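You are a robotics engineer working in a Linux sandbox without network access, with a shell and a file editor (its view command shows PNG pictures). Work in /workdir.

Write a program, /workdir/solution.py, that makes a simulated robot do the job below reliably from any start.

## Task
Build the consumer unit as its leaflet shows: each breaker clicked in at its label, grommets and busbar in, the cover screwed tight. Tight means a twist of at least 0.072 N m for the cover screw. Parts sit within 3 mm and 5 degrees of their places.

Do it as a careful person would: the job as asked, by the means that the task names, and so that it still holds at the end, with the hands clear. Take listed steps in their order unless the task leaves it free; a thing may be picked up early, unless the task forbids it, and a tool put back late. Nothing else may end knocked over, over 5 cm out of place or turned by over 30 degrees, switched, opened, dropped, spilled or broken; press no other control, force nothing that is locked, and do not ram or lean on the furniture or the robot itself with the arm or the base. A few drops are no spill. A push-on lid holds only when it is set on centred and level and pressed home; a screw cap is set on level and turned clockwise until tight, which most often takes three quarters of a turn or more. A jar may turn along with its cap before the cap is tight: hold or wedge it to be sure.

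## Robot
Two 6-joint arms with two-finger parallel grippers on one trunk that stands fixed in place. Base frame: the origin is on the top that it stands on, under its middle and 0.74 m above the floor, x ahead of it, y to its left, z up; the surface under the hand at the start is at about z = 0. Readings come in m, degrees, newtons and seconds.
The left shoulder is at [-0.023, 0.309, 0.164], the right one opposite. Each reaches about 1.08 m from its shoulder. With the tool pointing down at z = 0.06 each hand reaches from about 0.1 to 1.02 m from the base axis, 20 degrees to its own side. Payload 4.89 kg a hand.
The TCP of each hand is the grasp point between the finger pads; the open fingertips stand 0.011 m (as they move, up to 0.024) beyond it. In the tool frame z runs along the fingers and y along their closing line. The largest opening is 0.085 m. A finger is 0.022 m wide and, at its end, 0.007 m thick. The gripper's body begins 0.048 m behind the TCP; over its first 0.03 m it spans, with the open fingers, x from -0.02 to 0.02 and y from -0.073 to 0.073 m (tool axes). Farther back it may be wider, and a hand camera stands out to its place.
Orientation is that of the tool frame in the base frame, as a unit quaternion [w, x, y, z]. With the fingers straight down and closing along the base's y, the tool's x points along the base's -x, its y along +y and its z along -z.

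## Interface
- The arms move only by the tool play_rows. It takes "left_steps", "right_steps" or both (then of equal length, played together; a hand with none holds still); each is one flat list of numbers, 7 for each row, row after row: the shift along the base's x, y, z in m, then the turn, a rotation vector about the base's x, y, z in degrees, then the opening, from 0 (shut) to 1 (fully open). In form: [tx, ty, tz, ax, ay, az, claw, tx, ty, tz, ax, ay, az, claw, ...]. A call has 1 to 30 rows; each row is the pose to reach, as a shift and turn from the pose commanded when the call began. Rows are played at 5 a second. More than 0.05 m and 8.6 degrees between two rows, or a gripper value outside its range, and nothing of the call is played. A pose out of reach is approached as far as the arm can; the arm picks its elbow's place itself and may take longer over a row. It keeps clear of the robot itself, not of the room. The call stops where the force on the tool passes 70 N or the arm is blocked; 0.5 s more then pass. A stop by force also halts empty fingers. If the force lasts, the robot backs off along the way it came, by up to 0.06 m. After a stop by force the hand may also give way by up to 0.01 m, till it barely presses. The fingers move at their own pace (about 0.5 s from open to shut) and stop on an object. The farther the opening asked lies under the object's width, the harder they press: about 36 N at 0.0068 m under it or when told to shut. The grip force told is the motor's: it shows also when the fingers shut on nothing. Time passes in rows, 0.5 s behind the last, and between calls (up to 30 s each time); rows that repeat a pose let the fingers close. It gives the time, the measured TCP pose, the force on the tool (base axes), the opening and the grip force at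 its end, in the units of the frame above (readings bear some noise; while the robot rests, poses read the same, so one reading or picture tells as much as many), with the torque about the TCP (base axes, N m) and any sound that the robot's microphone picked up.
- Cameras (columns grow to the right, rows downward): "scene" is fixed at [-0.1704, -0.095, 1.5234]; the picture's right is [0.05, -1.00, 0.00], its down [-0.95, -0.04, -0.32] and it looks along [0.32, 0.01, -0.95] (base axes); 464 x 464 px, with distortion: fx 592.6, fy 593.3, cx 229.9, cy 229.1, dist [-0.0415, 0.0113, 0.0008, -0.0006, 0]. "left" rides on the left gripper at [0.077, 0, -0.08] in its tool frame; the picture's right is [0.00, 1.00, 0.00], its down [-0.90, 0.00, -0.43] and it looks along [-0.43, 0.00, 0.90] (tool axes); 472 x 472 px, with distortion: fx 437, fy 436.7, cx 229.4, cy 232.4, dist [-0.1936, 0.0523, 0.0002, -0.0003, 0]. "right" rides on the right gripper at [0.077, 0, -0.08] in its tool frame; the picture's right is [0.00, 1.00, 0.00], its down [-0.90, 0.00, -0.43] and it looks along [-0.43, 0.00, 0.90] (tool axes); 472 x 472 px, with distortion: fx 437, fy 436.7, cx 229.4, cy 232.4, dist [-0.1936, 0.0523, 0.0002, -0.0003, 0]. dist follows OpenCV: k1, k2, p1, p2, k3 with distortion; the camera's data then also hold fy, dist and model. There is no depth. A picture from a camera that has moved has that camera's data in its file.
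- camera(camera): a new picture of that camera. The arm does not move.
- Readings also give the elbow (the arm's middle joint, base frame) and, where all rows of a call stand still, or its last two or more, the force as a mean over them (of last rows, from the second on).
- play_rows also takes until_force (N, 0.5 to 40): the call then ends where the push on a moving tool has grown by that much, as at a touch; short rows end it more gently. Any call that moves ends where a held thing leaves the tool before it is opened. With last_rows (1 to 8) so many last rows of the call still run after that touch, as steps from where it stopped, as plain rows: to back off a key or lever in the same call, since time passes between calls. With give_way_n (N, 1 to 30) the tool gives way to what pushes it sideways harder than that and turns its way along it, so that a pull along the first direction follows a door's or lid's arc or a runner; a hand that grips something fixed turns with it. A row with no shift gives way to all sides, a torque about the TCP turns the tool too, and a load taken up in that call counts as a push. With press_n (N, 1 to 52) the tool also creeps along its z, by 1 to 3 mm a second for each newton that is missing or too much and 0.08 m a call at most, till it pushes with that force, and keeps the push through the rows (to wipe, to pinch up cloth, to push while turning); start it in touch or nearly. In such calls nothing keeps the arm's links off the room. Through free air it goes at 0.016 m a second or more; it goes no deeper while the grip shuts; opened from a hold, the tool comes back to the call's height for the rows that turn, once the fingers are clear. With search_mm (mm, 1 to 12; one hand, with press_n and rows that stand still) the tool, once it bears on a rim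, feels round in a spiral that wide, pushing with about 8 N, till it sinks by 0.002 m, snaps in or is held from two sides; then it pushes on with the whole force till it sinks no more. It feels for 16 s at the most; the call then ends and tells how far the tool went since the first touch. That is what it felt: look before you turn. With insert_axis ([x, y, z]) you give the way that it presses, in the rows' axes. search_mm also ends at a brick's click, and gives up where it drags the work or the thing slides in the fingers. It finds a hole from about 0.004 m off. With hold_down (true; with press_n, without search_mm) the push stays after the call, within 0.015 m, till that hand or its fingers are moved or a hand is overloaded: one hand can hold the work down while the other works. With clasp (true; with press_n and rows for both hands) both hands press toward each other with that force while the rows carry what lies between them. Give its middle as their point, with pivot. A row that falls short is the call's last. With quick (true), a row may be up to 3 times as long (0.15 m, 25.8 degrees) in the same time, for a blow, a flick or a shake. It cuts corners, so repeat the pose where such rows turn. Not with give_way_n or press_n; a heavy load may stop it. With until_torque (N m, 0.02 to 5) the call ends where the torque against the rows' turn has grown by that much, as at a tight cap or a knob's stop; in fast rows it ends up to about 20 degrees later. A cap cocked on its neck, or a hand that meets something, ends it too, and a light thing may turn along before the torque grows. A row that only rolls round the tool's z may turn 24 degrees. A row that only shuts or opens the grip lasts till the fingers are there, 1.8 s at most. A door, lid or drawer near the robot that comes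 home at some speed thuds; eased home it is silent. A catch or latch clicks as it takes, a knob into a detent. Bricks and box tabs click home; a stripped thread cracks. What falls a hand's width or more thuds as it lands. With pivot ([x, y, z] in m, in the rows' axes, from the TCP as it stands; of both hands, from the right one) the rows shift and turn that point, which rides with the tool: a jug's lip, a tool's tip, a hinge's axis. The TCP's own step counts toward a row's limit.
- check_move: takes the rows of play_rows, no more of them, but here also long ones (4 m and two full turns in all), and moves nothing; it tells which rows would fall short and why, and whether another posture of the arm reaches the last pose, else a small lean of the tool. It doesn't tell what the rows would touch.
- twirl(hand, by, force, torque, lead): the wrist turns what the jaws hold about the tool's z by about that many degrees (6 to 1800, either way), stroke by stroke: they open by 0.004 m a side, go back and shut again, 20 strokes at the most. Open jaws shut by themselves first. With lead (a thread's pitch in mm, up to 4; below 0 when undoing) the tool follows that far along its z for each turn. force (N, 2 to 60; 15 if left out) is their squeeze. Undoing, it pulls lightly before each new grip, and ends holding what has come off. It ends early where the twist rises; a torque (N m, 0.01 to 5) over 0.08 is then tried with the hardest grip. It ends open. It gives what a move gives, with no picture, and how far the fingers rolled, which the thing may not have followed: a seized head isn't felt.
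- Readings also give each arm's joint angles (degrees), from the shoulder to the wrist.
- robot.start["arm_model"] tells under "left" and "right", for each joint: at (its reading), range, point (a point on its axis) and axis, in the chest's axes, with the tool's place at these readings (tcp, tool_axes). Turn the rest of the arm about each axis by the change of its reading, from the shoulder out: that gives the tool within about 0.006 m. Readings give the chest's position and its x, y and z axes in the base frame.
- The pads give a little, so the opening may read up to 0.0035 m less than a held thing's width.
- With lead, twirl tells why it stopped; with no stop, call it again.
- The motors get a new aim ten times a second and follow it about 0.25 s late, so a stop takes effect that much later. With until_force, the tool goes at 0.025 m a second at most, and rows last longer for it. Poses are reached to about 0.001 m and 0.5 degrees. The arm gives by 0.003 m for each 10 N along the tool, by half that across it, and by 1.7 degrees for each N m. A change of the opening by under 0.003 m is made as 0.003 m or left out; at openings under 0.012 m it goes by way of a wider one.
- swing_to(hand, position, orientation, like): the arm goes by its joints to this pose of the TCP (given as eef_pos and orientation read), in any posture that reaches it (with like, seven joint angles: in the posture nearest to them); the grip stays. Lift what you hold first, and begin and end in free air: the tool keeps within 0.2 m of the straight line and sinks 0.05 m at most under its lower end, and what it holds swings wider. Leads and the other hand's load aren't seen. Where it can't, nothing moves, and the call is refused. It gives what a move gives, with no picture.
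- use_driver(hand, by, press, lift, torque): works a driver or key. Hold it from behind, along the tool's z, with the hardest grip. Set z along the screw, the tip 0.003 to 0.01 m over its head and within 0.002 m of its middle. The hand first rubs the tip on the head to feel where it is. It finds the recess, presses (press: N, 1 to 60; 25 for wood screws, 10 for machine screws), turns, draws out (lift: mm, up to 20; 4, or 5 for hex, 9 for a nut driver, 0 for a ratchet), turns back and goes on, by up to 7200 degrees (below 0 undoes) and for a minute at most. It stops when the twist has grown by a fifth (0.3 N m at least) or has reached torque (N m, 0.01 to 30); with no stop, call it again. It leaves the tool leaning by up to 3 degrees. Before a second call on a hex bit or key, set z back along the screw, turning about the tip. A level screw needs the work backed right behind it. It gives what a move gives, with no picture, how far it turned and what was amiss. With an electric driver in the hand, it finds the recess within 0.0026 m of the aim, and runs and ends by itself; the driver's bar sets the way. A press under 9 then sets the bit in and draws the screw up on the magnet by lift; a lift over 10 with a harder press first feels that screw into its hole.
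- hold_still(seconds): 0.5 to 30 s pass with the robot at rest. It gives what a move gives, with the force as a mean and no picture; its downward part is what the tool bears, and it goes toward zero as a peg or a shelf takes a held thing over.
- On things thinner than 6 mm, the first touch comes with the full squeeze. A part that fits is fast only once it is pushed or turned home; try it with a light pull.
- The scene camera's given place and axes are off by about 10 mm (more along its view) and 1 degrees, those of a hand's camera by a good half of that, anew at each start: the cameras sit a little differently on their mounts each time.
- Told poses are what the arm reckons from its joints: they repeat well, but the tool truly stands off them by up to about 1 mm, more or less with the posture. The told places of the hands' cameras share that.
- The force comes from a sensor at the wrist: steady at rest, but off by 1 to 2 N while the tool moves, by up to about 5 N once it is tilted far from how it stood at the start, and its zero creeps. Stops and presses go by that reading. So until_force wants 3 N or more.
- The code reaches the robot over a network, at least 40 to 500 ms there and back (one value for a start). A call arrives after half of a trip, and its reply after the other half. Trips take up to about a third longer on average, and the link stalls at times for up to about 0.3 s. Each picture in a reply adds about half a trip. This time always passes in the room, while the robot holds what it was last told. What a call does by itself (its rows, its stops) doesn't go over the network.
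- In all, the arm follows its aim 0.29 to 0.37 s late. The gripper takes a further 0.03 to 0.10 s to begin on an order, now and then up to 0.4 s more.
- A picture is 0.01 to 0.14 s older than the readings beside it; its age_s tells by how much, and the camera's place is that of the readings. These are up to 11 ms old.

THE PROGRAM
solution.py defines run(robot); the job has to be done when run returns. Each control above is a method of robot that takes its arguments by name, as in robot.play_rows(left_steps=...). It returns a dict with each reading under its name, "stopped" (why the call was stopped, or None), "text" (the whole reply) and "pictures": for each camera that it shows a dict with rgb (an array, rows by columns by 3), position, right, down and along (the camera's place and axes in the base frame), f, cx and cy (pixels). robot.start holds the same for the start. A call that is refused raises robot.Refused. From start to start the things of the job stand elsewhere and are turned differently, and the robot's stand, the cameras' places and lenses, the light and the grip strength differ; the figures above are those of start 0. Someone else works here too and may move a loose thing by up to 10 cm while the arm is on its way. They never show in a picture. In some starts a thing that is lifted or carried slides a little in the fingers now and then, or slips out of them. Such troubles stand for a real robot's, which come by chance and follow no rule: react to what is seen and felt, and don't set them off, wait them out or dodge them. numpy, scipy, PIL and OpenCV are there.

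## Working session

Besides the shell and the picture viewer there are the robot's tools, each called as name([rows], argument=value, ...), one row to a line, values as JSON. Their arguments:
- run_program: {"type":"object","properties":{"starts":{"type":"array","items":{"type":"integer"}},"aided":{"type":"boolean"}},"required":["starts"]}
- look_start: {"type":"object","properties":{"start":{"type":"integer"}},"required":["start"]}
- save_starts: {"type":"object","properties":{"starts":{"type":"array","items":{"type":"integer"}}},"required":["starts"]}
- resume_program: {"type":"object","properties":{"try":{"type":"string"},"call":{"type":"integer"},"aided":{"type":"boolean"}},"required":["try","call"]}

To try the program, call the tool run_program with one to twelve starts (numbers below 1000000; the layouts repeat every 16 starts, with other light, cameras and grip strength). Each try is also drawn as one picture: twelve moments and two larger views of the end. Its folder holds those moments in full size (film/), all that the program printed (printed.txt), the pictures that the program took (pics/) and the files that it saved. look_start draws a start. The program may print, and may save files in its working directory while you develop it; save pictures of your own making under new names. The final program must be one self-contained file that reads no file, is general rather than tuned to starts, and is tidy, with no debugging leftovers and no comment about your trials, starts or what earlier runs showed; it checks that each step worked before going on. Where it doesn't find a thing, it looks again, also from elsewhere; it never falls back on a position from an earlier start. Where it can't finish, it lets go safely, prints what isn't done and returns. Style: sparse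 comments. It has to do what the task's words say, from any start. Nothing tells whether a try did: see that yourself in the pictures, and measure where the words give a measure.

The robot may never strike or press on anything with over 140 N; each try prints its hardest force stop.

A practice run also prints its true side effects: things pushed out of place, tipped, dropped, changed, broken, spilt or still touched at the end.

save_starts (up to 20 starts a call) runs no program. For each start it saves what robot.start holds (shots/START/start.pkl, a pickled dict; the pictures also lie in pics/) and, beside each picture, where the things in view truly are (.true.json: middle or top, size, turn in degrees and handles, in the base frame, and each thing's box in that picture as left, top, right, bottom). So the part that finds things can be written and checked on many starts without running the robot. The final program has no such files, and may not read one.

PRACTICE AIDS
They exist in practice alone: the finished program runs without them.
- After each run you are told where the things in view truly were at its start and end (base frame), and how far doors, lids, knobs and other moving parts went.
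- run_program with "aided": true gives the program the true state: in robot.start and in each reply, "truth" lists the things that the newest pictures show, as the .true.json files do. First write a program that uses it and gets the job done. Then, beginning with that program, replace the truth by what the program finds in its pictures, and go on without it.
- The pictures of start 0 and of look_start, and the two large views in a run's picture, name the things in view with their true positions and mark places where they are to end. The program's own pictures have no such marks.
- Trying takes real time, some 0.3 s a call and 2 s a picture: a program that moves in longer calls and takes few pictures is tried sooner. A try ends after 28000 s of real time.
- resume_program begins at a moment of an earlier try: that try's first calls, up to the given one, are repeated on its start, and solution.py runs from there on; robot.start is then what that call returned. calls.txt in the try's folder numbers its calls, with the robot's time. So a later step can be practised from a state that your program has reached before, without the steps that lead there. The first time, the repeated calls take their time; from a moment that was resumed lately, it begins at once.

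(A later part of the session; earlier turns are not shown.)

View /workdir/v/a.png

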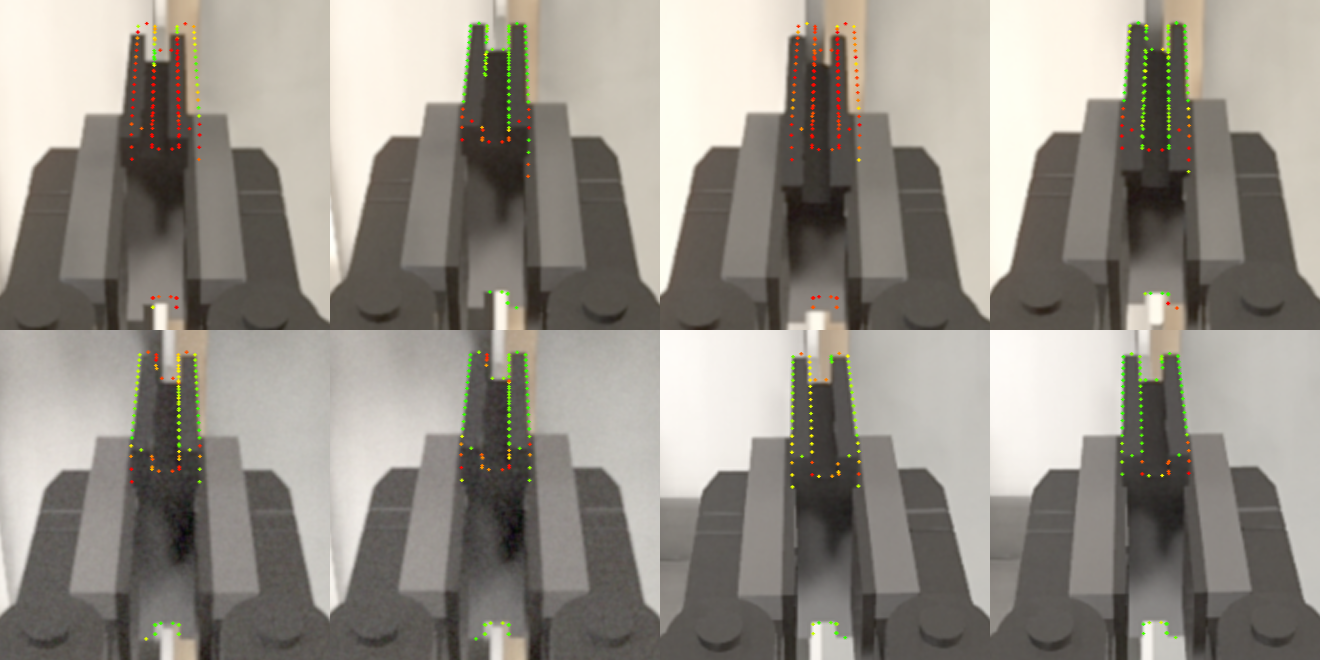

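```bash
cd /workdir && ls -la . src dev runs && wc -l src/*.py && cat src/a_geom.py src/b_shapes.py
```

```text
.:
total 112
drwxr-xr-x  9 agent agent  4096 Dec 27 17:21 .
drwxr-xr-x 22 root  root   4096 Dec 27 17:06 ..
drwxr-xr-x  2 agent agent  4096 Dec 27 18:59 dev
drwxr-xr-x  2 agent agent  4096 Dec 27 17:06 pics
drwxr-xr-x 28 agent agent  4096 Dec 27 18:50 runs
drwxr-xr-x 18 agent agent  4096 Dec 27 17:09 shots
-rw-r--r--  1 agent agent 75020 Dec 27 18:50 solution.py
drwxr-xr-x  2 agent agent  4096 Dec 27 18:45 src
drwxr-xr-x  3 agent agent  4096 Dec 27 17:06 start0
drwxr-xr-x  2 agent agent  4096 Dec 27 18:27 v

dev:
total 4424
drwxr-xr-x 2 agent agent   4096 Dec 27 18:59 .
drwxr-xr-x 9 agent agent   4096 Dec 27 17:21 ..
-rw-r--r-- 1 agent agent    286 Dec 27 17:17 cal0.pkl
-rw-r--r-- 1 agent agent   1700 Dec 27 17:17 cal0.py
-rw-r--r-- 1 agent agent    766 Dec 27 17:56 cal_0.pkl
-rw-r--r-- 1 agent agent    766 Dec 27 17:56 cal_1.pkl
-rw-r--r-- 1 agent agent    766 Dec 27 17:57 cal_10.pkl
-rw-r--r-- 1 agent agent    766 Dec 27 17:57 cal_11.pkl
-rw-r--r-- 1 agent agent    766 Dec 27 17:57 cal_12.pkl
-rw-r--r-- 1 agent agent    766 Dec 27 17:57 cal_13.pkl
-rw-r--r-- 1 agent agent    766 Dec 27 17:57 cal_14.pkl
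-rw-r--r-- 1 agent agent    766 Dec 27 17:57 cal_15.pkl
-rw-r--r-- 1 agent agent    766 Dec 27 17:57 cal_2.pkl
-rw-r--r-- 1 agent agent    766 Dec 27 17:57 cal_3.pkl
-rw-r--r-- 1 agent agent    766 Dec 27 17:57 cal_4.pkl
-rw-r--r-- 1 agent agent    766 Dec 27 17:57 cal_5.pkl
-rw-r--r-- 1 agent agent    766 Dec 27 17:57 cal_6.pkl
-rw-r--r-- 1 agent agent    766 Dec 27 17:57 cal_7.pkl
-rw-r--r-- 1 agent agent    766 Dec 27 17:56 cal_8.pkl
-rw-r--r-- 1 agent agent    766 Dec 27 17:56 cal_9.pkl
-rw-r--r-- 1 agent agent   2092 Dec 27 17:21 e1.py
-rw-r--r-- 1 agent agent    223 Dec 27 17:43 e2.py
-rw-r--r-- 1 agent agent   1007 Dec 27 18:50 e3.py
-rw-r--r-- 1 agent agent   1991 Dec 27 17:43 fake.py
-rw-r--r-- 1 agent agent   1062 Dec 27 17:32 fitself.py
-rw-r--r-- 1 agent agent    260 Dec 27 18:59 ins.py
-rw-r--r-- 1 agent agent   4499 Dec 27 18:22 inv_0.pkl
-rw-r--r-- 1 agent agent   4335 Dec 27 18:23 inv_1.pkl
-rw-r--r-- 1 agent agent   4166 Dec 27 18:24 inv_10.pkl
-rw-r--r-- 1 agent agent   4499 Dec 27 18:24 inv_11.pkl
-rw-r--r-- 1 agent agent   4499 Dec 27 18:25 inv_12.pkl
-rw-r--r-- 1 agent agent   4167 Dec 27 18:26 inv_13.pkl
-rw-r--r-- 1 agent agent   4335 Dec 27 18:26 inv_14.pkl
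-rw-r--r-- 1 agent agent   4499 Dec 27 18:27 inv_15.pkl
-rw-r--r-- 1 agent agent   4335 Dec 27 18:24 inv_2.pkl
-rw-r--r-- 1 agent agent   4499 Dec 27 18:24 inv_3.pkl
-rw-r--r-- 1 agent agent   4499 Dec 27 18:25 inv_4.pkl
-rw-r--r-- 1 agent agent   4499 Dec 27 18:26 inv_5.pkl
-rw-r--r-- 1 agent agent   4499 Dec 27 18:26 inv_6.pkl
-rw-r--r-- 1 agent agent   4499 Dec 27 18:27 inv_7.pkl
-rw-r--r-- 1 agent agent   4499 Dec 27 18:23 inv_8.pkl
-rw-r--r-- 1 agent agent   4499 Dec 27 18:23 inv_9.pkl
-rw-r--r-- 1 agent agent   1026 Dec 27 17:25 lib.py
-rw-r--r-- 1 agent agent   1178 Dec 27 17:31 m2.py
-rw-r--r-- 1 agent agent   1769 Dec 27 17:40 m3.py
-rw-r--r-- 1 agent agent   3268 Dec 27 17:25 measure.py
-rwxr-xr-x 1 agent agent    129 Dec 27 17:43 mk.sh
-rw-r--r-- 1 agent agent   3655 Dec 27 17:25 models_p.py
-rw-r--r-- 1 agent agent    721 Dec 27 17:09 mont.py
-rw-r--r-- 1 agent agent    929 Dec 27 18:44 o1
-rw-r--r-- 1 agent agent    910 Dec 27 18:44 o2
-rw-r--r-- 1 agent agent   2961 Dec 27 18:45 rec.py
-rw-r--r-- 1 agent agent   1451 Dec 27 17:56 replay.py
-rw-r--r-- 1 agent agent    400 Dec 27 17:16 show.py
-rw-r--r-- 1 agent agent 258429 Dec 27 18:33 state_inv_0.pkl
-rw-r--r-- 1 agent agent 256044 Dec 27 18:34 state_inv_1.pkl
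-rw-r--r-- 1 agent agent 258429 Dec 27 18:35 state_inv_10.pkl
-rw-r--r-- 1 agent agent 258429 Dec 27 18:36 state_inv_11.pkl
-rw-r--r-- 1 agent agent 258429 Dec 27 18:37 state_inv_12.pkl
-rw-r--r-- 1 agent agent 258429 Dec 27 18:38 state_inv_13.pkl
-rw-r--r-- 1 agent agent 256044 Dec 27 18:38 state_inv_14.pkl
-rw-r--r-- 1 agent agent 258429 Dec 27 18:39 state_inv_15.pkl
-rw-r--r-- 1 agent agent 258429 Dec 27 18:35 state_inv_2.pkl
-rw-r--r-- 1 agent agent 258429 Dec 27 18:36 state_inv_3.pkl
-rw-r--r-- 1 agent agent 258429 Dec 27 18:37 state_inv_4.pkl
-rw-r--r-- 1 agent agent 258429 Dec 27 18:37 state_inv_5.pkl
-rw-r--r-- 1 agent agent 258429 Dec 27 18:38 state_inv_6.pkl
-rw-r--r-- 1 agent agent 258429 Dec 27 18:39 state_inv_7.pkl
-rw-r--r-- 1 agent agent 258429 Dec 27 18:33 state_inv_8.pkl
-rw-r--r-- 1 agent agent 258429 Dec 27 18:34 state_inv_9.pkl
-rw-r--r-- 1 agent agent    662 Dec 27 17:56 t_cal.py
-rw-r--r-- 1 agent agent   1638 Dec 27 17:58 t_det.py
-rw-r--r-- 1 agent agent   2153 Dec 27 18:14 t_det2.py
-rw-r--r-- 1 agent agent   2470 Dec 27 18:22 t_det3.py
-rw-r--r-- 1 agent agent   1286 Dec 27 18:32 t_inv.py
-rw-r--r-- 1 agent agent   1280 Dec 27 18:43 t_plan.py
-rw-r--r-- 1 agent agent    495 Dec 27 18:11 t_strip.py
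-rw-r--r-- 1 agent agent   1070 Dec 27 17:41 t_sweep.py
-rw-r--r-- 1 agent agent    172 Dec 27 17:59 t_v.py
-rw-r--r-- 1 agent agent   2344 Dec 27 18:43 t_why.py
-rw-r--r-- 1 agent agent   1480 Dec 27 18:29 t_x.py
-rw-r--r-- 1 agent agent    909 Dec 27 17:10 tab.py
-rw-r--r-- 1 agent agent   2258 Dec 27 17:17 vis0.py
-rw-r--r-- 1 agent agent   2204 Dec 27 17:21 x0.py

runs:
total 112
drwxr-xr-x 28 agent agent 4096 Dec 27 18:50 .
drwxr-xr-x  9 agent agent 4096 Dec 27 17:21 ..
drwxr-xr-x  3 agent agent 4096 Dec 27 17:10 002_start5
drwxr-xr-x  4 agent agent 4096 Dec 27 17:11 003_start0
drwxr-xr-x  4 agent agent 4096 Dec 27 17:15 004_start0
drwxr-xr-x  4 agent agent 4096 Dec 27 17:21 005_start0
drwxr-xr-x  4 agent agent 4096 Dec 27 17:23 006_start2
drwxr-xr-x  4 agent agent 4096 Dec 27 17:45 007_start0
drwxr-xr-x  4 agent agent 4096 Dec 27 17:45 007_start14
drwxr-xr-x  4 agent agent 4096 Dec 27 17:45 007_start2
drwxr-xr-x  4 agent agent 4096 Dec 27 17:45 007_start9
drwxr-xr-x  4 agent agent 4096 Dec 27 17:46 008_start1
drwxr-xr-x  4 agent agent 4096 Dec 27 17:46 008_start10
drwxr-xr-x  4 agent agent 4096 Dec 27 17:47 008_start11
drwxr-xr-x  4 agent agent 4096 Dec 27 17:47 008_start12
drwxr-xr-x  4 agent agent 4096 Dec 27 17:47 008_start13
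drwxr-xr-x  4 agent agent 4096 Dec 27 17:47 008_start15
drwxr-xr-x  4 agent agent 4096 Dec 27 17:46 008_start3
drwxr-xr-x  4 agent agent 4096 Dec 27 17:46 008_start4
drwxr-xr-x  4 agent agent 4096 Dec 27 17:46 008_start5
drwxr-xr-x  4 agent agent 4096 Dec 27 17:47 008_start6
drwxr-xr-x  4 agent agent 4096 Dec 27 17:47 008_start7
drwxr-xr-x  4 agent agent 4096 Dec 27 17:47 008_start8
drwxr-xr-x  4 agent agent 4096 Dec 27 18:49 009_start12
drwxr-xr-x  4 agent agent 4096 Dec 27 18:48 009_start2
drwxr-xr-x  4 agent agent 4096 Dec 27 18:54 010_start0
drwxr-xr-x  4 agent agent 4096 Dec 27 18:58 010_start12
drwxr-xr-x  4 agent agent 4096 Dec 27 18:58 010_start2

src:
total 104
drwxr-xr-x 2 agent agent  4096 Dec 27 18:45 .
drwxr-xr-x 9 agent agent  4096 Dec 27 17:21 ..
-rw-r--r-- 1 agent agent  4767 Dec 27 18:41 a_geom.py
-rw-r--r-- 1 agent agent  8457 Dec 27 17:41 b_shapes.py
-rw-r--r-- 1 agent agent 10101 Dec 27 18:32 c_view.py
-rw-r--r-- 1 agent agent  8282 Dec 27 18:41 d_room.py
-rw-r--r-- 1 agent agent 12518 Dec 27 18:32 e_find.py
-rw-r--r-- 1 agent agent  3883 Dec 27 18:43 f_parts.py
-rw-r--r-- 1 agent agent  5729 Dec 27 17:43 g_arm.py
-rw-r--r-- 1 agent agent  7060 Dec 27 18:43 h_bench.py
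-rw-r--r-- 1 agent agent  5273 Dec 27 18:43 i_plan.py
-rw-r--r-- 1 agent agent  4982 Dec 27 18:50 j_work.py
  161 src/a_geom.py
  165 src/b_shapes.py
  219 src/c_view.py
  179 src/d_room.py
  225 src/e_find.py
   83 src/f_parts.py
  126 src/g_arm.py
  138 src/h_bench.py
   93 src/i_plan.py
  104 src/j_work.py
 1493 total
import functools
import itertools
import math

import cv2
import numpy as np
from scipy import ndimage
from scipy.optimize import linear_sum_assignment
from scipy.spatial.transform import Rotation

MM = 0.001
X, Y, Z = np.eye(3)
DOWN = np.diag([-1.0, 1.0, -1.0])
HANDS = ("left", "right")


# ---------------------------------------------------------------- geometry

def rx(deg):
    c, s = math.cos(math.radians(deg)), math.sin(math.radians(deg))
    return np.array([[1, 0, 0], [0, c, -s], [0, s, c]])


def ry(deg):
    c, s = math.cos(math.radians(deg)), math.sin(math.radians(deg))
    return np.array([[c, 0, s], [0, 1, 0], [-s, 0, c]])


def rz(deg):
    c, s = math.cos(math.radians(deg)), math.sin(math.radians(deg))
    return np.array([[c, -s, 0], [s, c, 0], [0, 0, 1]])


def pose(p=(0, 0, 0), R=None):
    T = np.eye(4)
    T[:3, 3] = p
    if R is not None:
        T[:3, :3] = R
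    return T


def shift(x=0.0, y=0.0, z=0.0):
    return pose((x, y, z))


def turn(R):
    return pose(R=R)


def inv(T):
    return pose(-T[:3, :3].T @ T[:3, 3], T[:3, :3].T)


def carry(T, points):
    return np.asarray(points) @ T[:3, :3].T + T[:3, 3]


def from_rotvec(v):
    return cv2.Rodrigues(np.asarray(v, float))[0]


def rotvec(R):
    return Rotation.from_matrix(R).as_rotvec()


def apart(A, B):
    """Distance (m) and angle (degrees) between two poses."""
    cos = (np.trace(A[:3, :3].T @ B[:3, :3]) - 1) / 2
    return float(np.linalg.norm(A[:3, 3] - B[:3, 3])), math.degrees(math.acos(min(1, max(-1, cos))))


def blend(A, B, t):
    v = rotvec(B[:3, :3] @ A[:3, :3].T)
    return pose(A[:3, 3] + t * (B[:3, 3] - A[:3, 3]), from_rotvec(t * v) @ A[:3, :3])


def line(A, B, step=0.02, angle=6.0):
    d, a = apart(A, B)
    n = max(1, math.ceil(max(d / step, a / angle)))
    return [blend(A, B, (k + 1) / n) for k in range(n)]


def unit(v):
    v = np.asarray(v, float)
    return v / np.maximum(np.linalg.norm(v, axis=-1, keepdims=True), 1e-12)


def wrap(deg):
    return (deg + 180) % 360 - 180


def heading(v):
    return math.degrees(math.atan2(v[1], v[0]))


def aiming(z, y):
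    """The rotation with this z axis and, as nearly as may be, this y axis."""
    z = unit(z)
    x = unit(np.cross(y, z))
    return np.c_[x, np.cross(z, x), z]


# ---------------------------------------------------------------- the arms

UPPER, FORE, SIDE, WRIST, HAND, SHOULDER_Z = 0.425, 0.392, 0.134, 0.1, 0.242, 0.164
FULL_GAP = 0.085


def tip_reach(gap):
    """How far the fingertips stand beyond the TCP at this opening."""
    return math.sqrt(0.0567 ** 2 - (gap / 2 - 0.0055) ** 2) - 0.032


class Chain:
    """Kinematics of one arm; the right one is the left one mirrored."""

    def __init__(self, model, chest):
        self.base = (np.array(model["point"][0]) + chest) * [1, 1, 0]
        self.mirror = np.diag([1.0, np.sign(self.base[1]), 1.0])
        self.limits = np.delete(np.array(model["range"]), 2, 0)

    def frames(self, q):
        R1 = rz(-q[0])
        side = -R1[:, 1]
        shoulder = SHOULDER_Z * Z
        elbow = shoulder + UPPER * R1 @ ry(q[1])[:, 2]
        wrist = elbow + FORE * R1 @ ry(q[1] + q[2])[:, 2]
        Rw = R1 @ ry(q[1] + q[2] - q[3])
        R = Rw @ rx(q[4] - 90) @ rz(q[5]) @ DOWN
        tcp = wrist + SIDE * side + WRIST * Rw[:, 0] + HAND * R[:, 2]
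        M = self.mirror
        T = pose(M @ tcp + self.base, M @ R @ M)
        return T, M @ side, M @ shoulder + self.base, M @ elbow + self.base, M @ wrist + self.base, M @ Rw[:, 0]

    def fk(self, q):
        return self.frames(q)[0]

    def ik(self, T, flipped=False, margin=3.0):
        M = self.mirror
        R = M @ T[:3, :3] @ M
        w = M @ (T[:3, 3] - self.base) - HAND * R[:, 2]
        r = math.hypot(w[0], w[1])
        if r < SIDE + 0.004:
            return None
        q1 = wrap(-heading(w) - math.degrees(math.asin(SIDE / r)))
        Q = rz(q1) @ R @ DOWN
        lean = -math.degrees(math.asin(min(1, max(-1, Q[1, 2]))))
        pitch, roll = math.degrees(math.atan2(Q[0, 2], Q[2, 2])), math.degrees(math.atan2(Q[1, 0], Q[1, 1]))
        if flipped:
            lean, pitch, roll = 180 - lean, pitch + 180, roll + 180
        v = rz(q1) @ w - WRIST * ry(pitch)[:, 0] - SHOULDER_Z * Z
        cos = (v[0] ** 2 + v[2] ** 2 - UPPER ** 2 - FORE ** 2) / (2 * UPPER * FORE)
        if abs(cos) >= 1:
            return None
        bend = math.acos(cos)
        q2 = math.degrees(math.atan2(v[0], v[2]) - math.atan2(FORE * math.sin(bend), UPPER + FORE * cos))
        q3 = math.degrees(bend)
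        q = np.array([q1, wrap(q2), q3, wrap(q2 + q3 - pitch - 103) + 103, wrap(lean + 90), wrap(roll)])
        if (q < self.limits[:, 0] + margin).any() or (q > self.limits[:, 1] - margin).any():
            return None
        return q


# ---------------------------------------------------------------- shapes (sizes in mm)

PAINT = {
    "white": (225, 222, 215), "black": (45, 45, 45), "grey": (105, 105, 108), "steel": (150, 148, 145),
    "wood": (205, 165, 110), "copper": (175, 105, 55), "red": (190, 35, 35), "orange": (225, 105, 35),
    "yellow": (230, 185, 40), "green": (35, 140, 65), "blue": (40, 85, 175), "purple": (110, 65, 160),
}


def box(paint, x, y, z, rounded=False, solid=True):
    """A block or an upright cylinder; a side is a (low, high) pair or a half width."""
    ends = np.array([sorted(s) if isinstance(s, tuple) else (-s, s) for s in (x, y, z)], float) * MM
    return ends[:, 0], ends[:, 1], paint, rounded, solid


def rod(paint, x, y, r, z, solid=True):
    return box(paint, (x - r, x + r), (y - r, y + r), z, True, solid)


def patch(paint, x, y, z):
    return box(paint, x, y, (z - 0.4, z + 0.02), solid=False)


def spot(paint, x, y, r, z):
    return rod(paint, x, y, r, (z - 0.4, z + 0.02), solid=False)


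class Shape:
    def __init__(self, pieces, step=3.0):
        self.lo, self.hi = np.array([p[0] for p in pieces]), np.array([p[1] for p in pieces])
        self.colour = np.array([PAINT[p[2]] for p in pieces], float)
        self.paint = np.array([list(PAINT).index(p[2]) for p in pieces])
        self.round = np.array([p[3] for p in pieces])
        self.solid = np.array([p[4] for p in pieces])
        self.mid, self.half = (self.lo + self.hi) / 2, (self.hi - self.lo) / 2
        self.bounds = np.array([self.lo.min(0), self.hi.max(0)])
        self.centre = self.bounds.mean(0)
        self.corners = np.array([c for k in np.flatnonzero(self.solid)
                                 for c in itertools.product(*zip(self.lo[k], self.hi[k]))])
        self.step = step * MM
        self.points, self.tangents = self.trace_edges()

    def paint_at(self, points):
        d = np.abs(points[:, None] - self.mid)
        in_circle = np.hypot(d[..., 0], d[..., 1]) < self.half[:, 0]
        inside = (d < self.half).all(-1) & (in_circle | ~self.round)
        last = len(self.lo) - 1 - inside[:, ::-1].argmax(1)
        return np.where(inside.any(1), self.paint[last], -1)

    def trace_edges(self):
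        """Points on the creases and paint borders, with their directions."""
        rows = []
        for mid, half, rounded in zip(self.mid, self.half, self.round):
            if rounded:
                for a in np.linspace(0, 360, max(10, int(9 * half[0] / self.step)), endpoint=False):
                    R = rz(a)
                    rows += [(mid + half[0] * R[:, 0] + s * half[2] * Z, R[:, 1], R[:, 0], Z) for s in (-1, 1)]
                continue
            for t, u, v in ((X, Y, Z), (Y, Z, X), (Z, X, Y)):
                length = 2 * half @ t
                n = max(1, round(length / self.step)) if length > 1.5 * MM else 0
                rows += [(mid + ((k + 0.5) / n - 0.5) * length * t + (a * u + b * v) * half, t, u, v)
                         for k in range(n) for a in (-1, 1) for b in (-1, 1)]
        P, T, U, V = np.array(rows).transpose(1, 0, 2)
        around = np.array([self.paint_at(P + 0.15 * MM * (a * U + b * V))
                           for a, b in ((1, 1), (1, -1), (-1, -1), (-1, 1))])
        filled = (around >= 0).sum(0)
        top = np.sort(around, 0)
        real = (filled % 2 == 1) | ((filled == 2) & (top[2] != top[3]))
        _, first = np.unique(np.round(np.c_[P / (0.2 * MM), np.abs(T)][real]), axis=0, return_index=True)
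        return P[real][first], T[real][first]

    def outline(self, eye):
        """The edge points, and the sides of the cylinders as seen from eye."""
        P, T = [self.points], [self.tangents]
        for k in np.flatnonzero(self.round & (self.half[:, 2] > MM)):
            side = unit(np.cross(Z, eye - self.mid[k])) * self.half[k, 0]
            n = max(2, round(2 * self.half[k, 2] / self.step))
            axis = self.mid[k] + np.outer((2 * np.arange(n) + 1) / n - 1, Z * self.half[k, 2])
            P += [axis + side, axis - side]
            T += [np.tile(Z, (2 * n, 1))]
        return np.concatenate(P), np.concatenate(T)

    def cast(self, eye, rays):
        """For each ray: how far it gets (in ray lengths), the piece it meets and that face's axis."""
        rays = np.where(np.abs(rays) < 1e-9, 1e-9, rays)[:, None]
        a, b = (self.lo - eye) / rays, (self.hi - eye) / rays
        near, far = np.minimum(a, b), np.maximum(a, b)
        if self.round.any():
            o, d = (eye - self.mid[self.round])[:, :2], rays[..., :2]
            dd, od = (d * d).sum(-1), (o * d).sum(-1)
            disc = od ** 2 - dd * ((o * o).sum(-1) - self.half[self.round, 0] ** 2)
            root = np.where(disc > 0, np.sqrt(np.abs(disc)), -dd)
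            near[:, self.round, :2] = ((-od - root) / dd)[..., None]
            far[:, self.round, :2] = ((-od + root) / dd)[..., None]
        enter = near.max(-1)
        enter = np.where((enter < far.min(-1)) & (enter > 0), enter, np.inf)
        piece = enter.argmin(1)
        n = np.arange(len(piece))
        return enter[n, piece], np.where(np.isfinite(enter[n, piece]), piece, -1), near[n, piece].argmax(-1)


class Thing:
    def __init__(self, name, shape, T):
        self.name, self.shape, self.T = name, shape, T

    @property
    def middle(self):
        return carry(self.T, self.shape.centre)


# Each part's frame is the one it has in the finished unit: x along the rail, y to the far wall, z up.

def breaker_shape(ways, paint):
    w = 9 * ways - 0.25
    pieces = [box("white", w, 41, (4.5, 45.5)), box("white", w, 22.1, (45.5, 70.7))]
    pieces += [box("white", w, (s * 17.7, s * 41), (0, 4.5)) for s in (-1, 1)]
    if paint:
        pieces += [patch(paint, w - 1.5, (-19, 1), 70.7), box(paint, w - 2.5, (-14.6, -8.2), (70.7, 80))]
        for x in (np.arange(ways) - (ways - 1) / 2) * 18:
            pieces += [spot("black", x, s * 29.3, 2.8, 45.8) for s in (-1, 1)]
            pieces += [patch("black", (x - 3.7, x + 3.7), (-36.7, -33.3), 45.5)]
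    return Shape(pieces)


def base_shape():
    far = (72, 74.9)
    pieces = [box("wood", 135.8, 84.9, (0, 11.3)), box("white", 115.9, 74.9, (11.3, 14.2)),
              box("white", 115.9, (-74.9, -72), (14.2, 82)), box("white", 115.9, far, (14.2, 54)),
              box("steel", 90.3, 17.3, (14.2, 21.7))]
    for s in (-1, 1):
        pieces += [box("white", (s * 113, s * 115.9), 74.9, (14.2, 82)),
                   box("white", (s * 90.3, s * 115.9), 10, (14.2, 82)), spot("black", s * 104, 0, 2.5, 82),
                   box("white", (s * 14.1, s * 45.9), far, (54, 82)),
                   box("white", (s * 74.1, s * 115.9), far, (54, 82))]
    pieces += [patch("grey", (k * 25 - 6, k * 25 + 6), 2.5, 21.7) for k in range(-3, 4)]
    return Shape(pieces, 6)


def cover_shape():
    pieces = []
    for s in (-1, 1):
        pieces += [box("white", 115.9, (s * 23.3, s * 74.8), (0, 2.6)),
                   box("white", (s * 90.7, s * 115.9), 23.3, (0, 2.6)),
                   box("white", 86.9, (s * 31.4, s * 42.5), (2.6, 17.8)), spot("black", s * 104, 0, 2.9, 2.6)]
    return Shape(pieces + [patch("yellow", (-52, 92), (-68.9, -49), 2.6)], 6)


BASE, COVER = base_shape(), cover_shape()
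GROMMET = Shape([box("black", 13.7, 1.8, (3, 30.2))]
                + [box("black", 17, (s * 1.8, s * 4.5), (0, 30.2)) for s in (-1, 1)], 2)
BUSBAR = Shape([box("grey", 52.8, 4.4, (9.5, 13.9)), box("grey", 10.7, 4, (13.9, 26.6))]
               + [box("copper", (x - 3, x + 3), 1, (0, 9.5)) for x in range(-45, 46, 18)], 2.5)
SCREW = Shape([rod("steel", 0, 0, 4.45, (0, 3.2)), rod("steel", 0, 0, 2.4, (-14, 0))], 1.2)
RACK = Shape([box("wood", 170, 16, (0, 14)), patch("copper", (45.5, 154.5), 2.2, 14)]
             + [patch("copper", (x - 18, x + 18), 5, 14) for x in (-140, -80, -20)], 6)
HOLDER = Shape([box("wood", 39.8, 13.9, (0, 16))] + [spot("black", x, 0, 2.5, 16) for x in (-20, 20)], 4)
BLOCK = Shape([box("wood", 52.4, 35, (0, 69.9)), spot("black", 0, 0, 4, 69.9)], 5)
DRIVER = Shape([rod("steel", 0, 0, 3.2, (0, 90)), rod("black", 0, 0, 12, (90, 114)), box("red", 3.9, (-31, 20), (98.3, 106)),
                box("black", 21.1, 12.8, (126, 191)), box("yellow", 19.8, 19.8, (114, 219.2)),
                patch("black", 5.1, 1, 219.2), patch("black", 1, 5.1, 219.2)], 3)
LEAFLET = Shape([box("white", 210.5, (0, 312), (-3, 0))], 10)
LEAFLET_BULK = Shape([box("white", 213, (-5, 318), (-190, 0))], 1000)
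```

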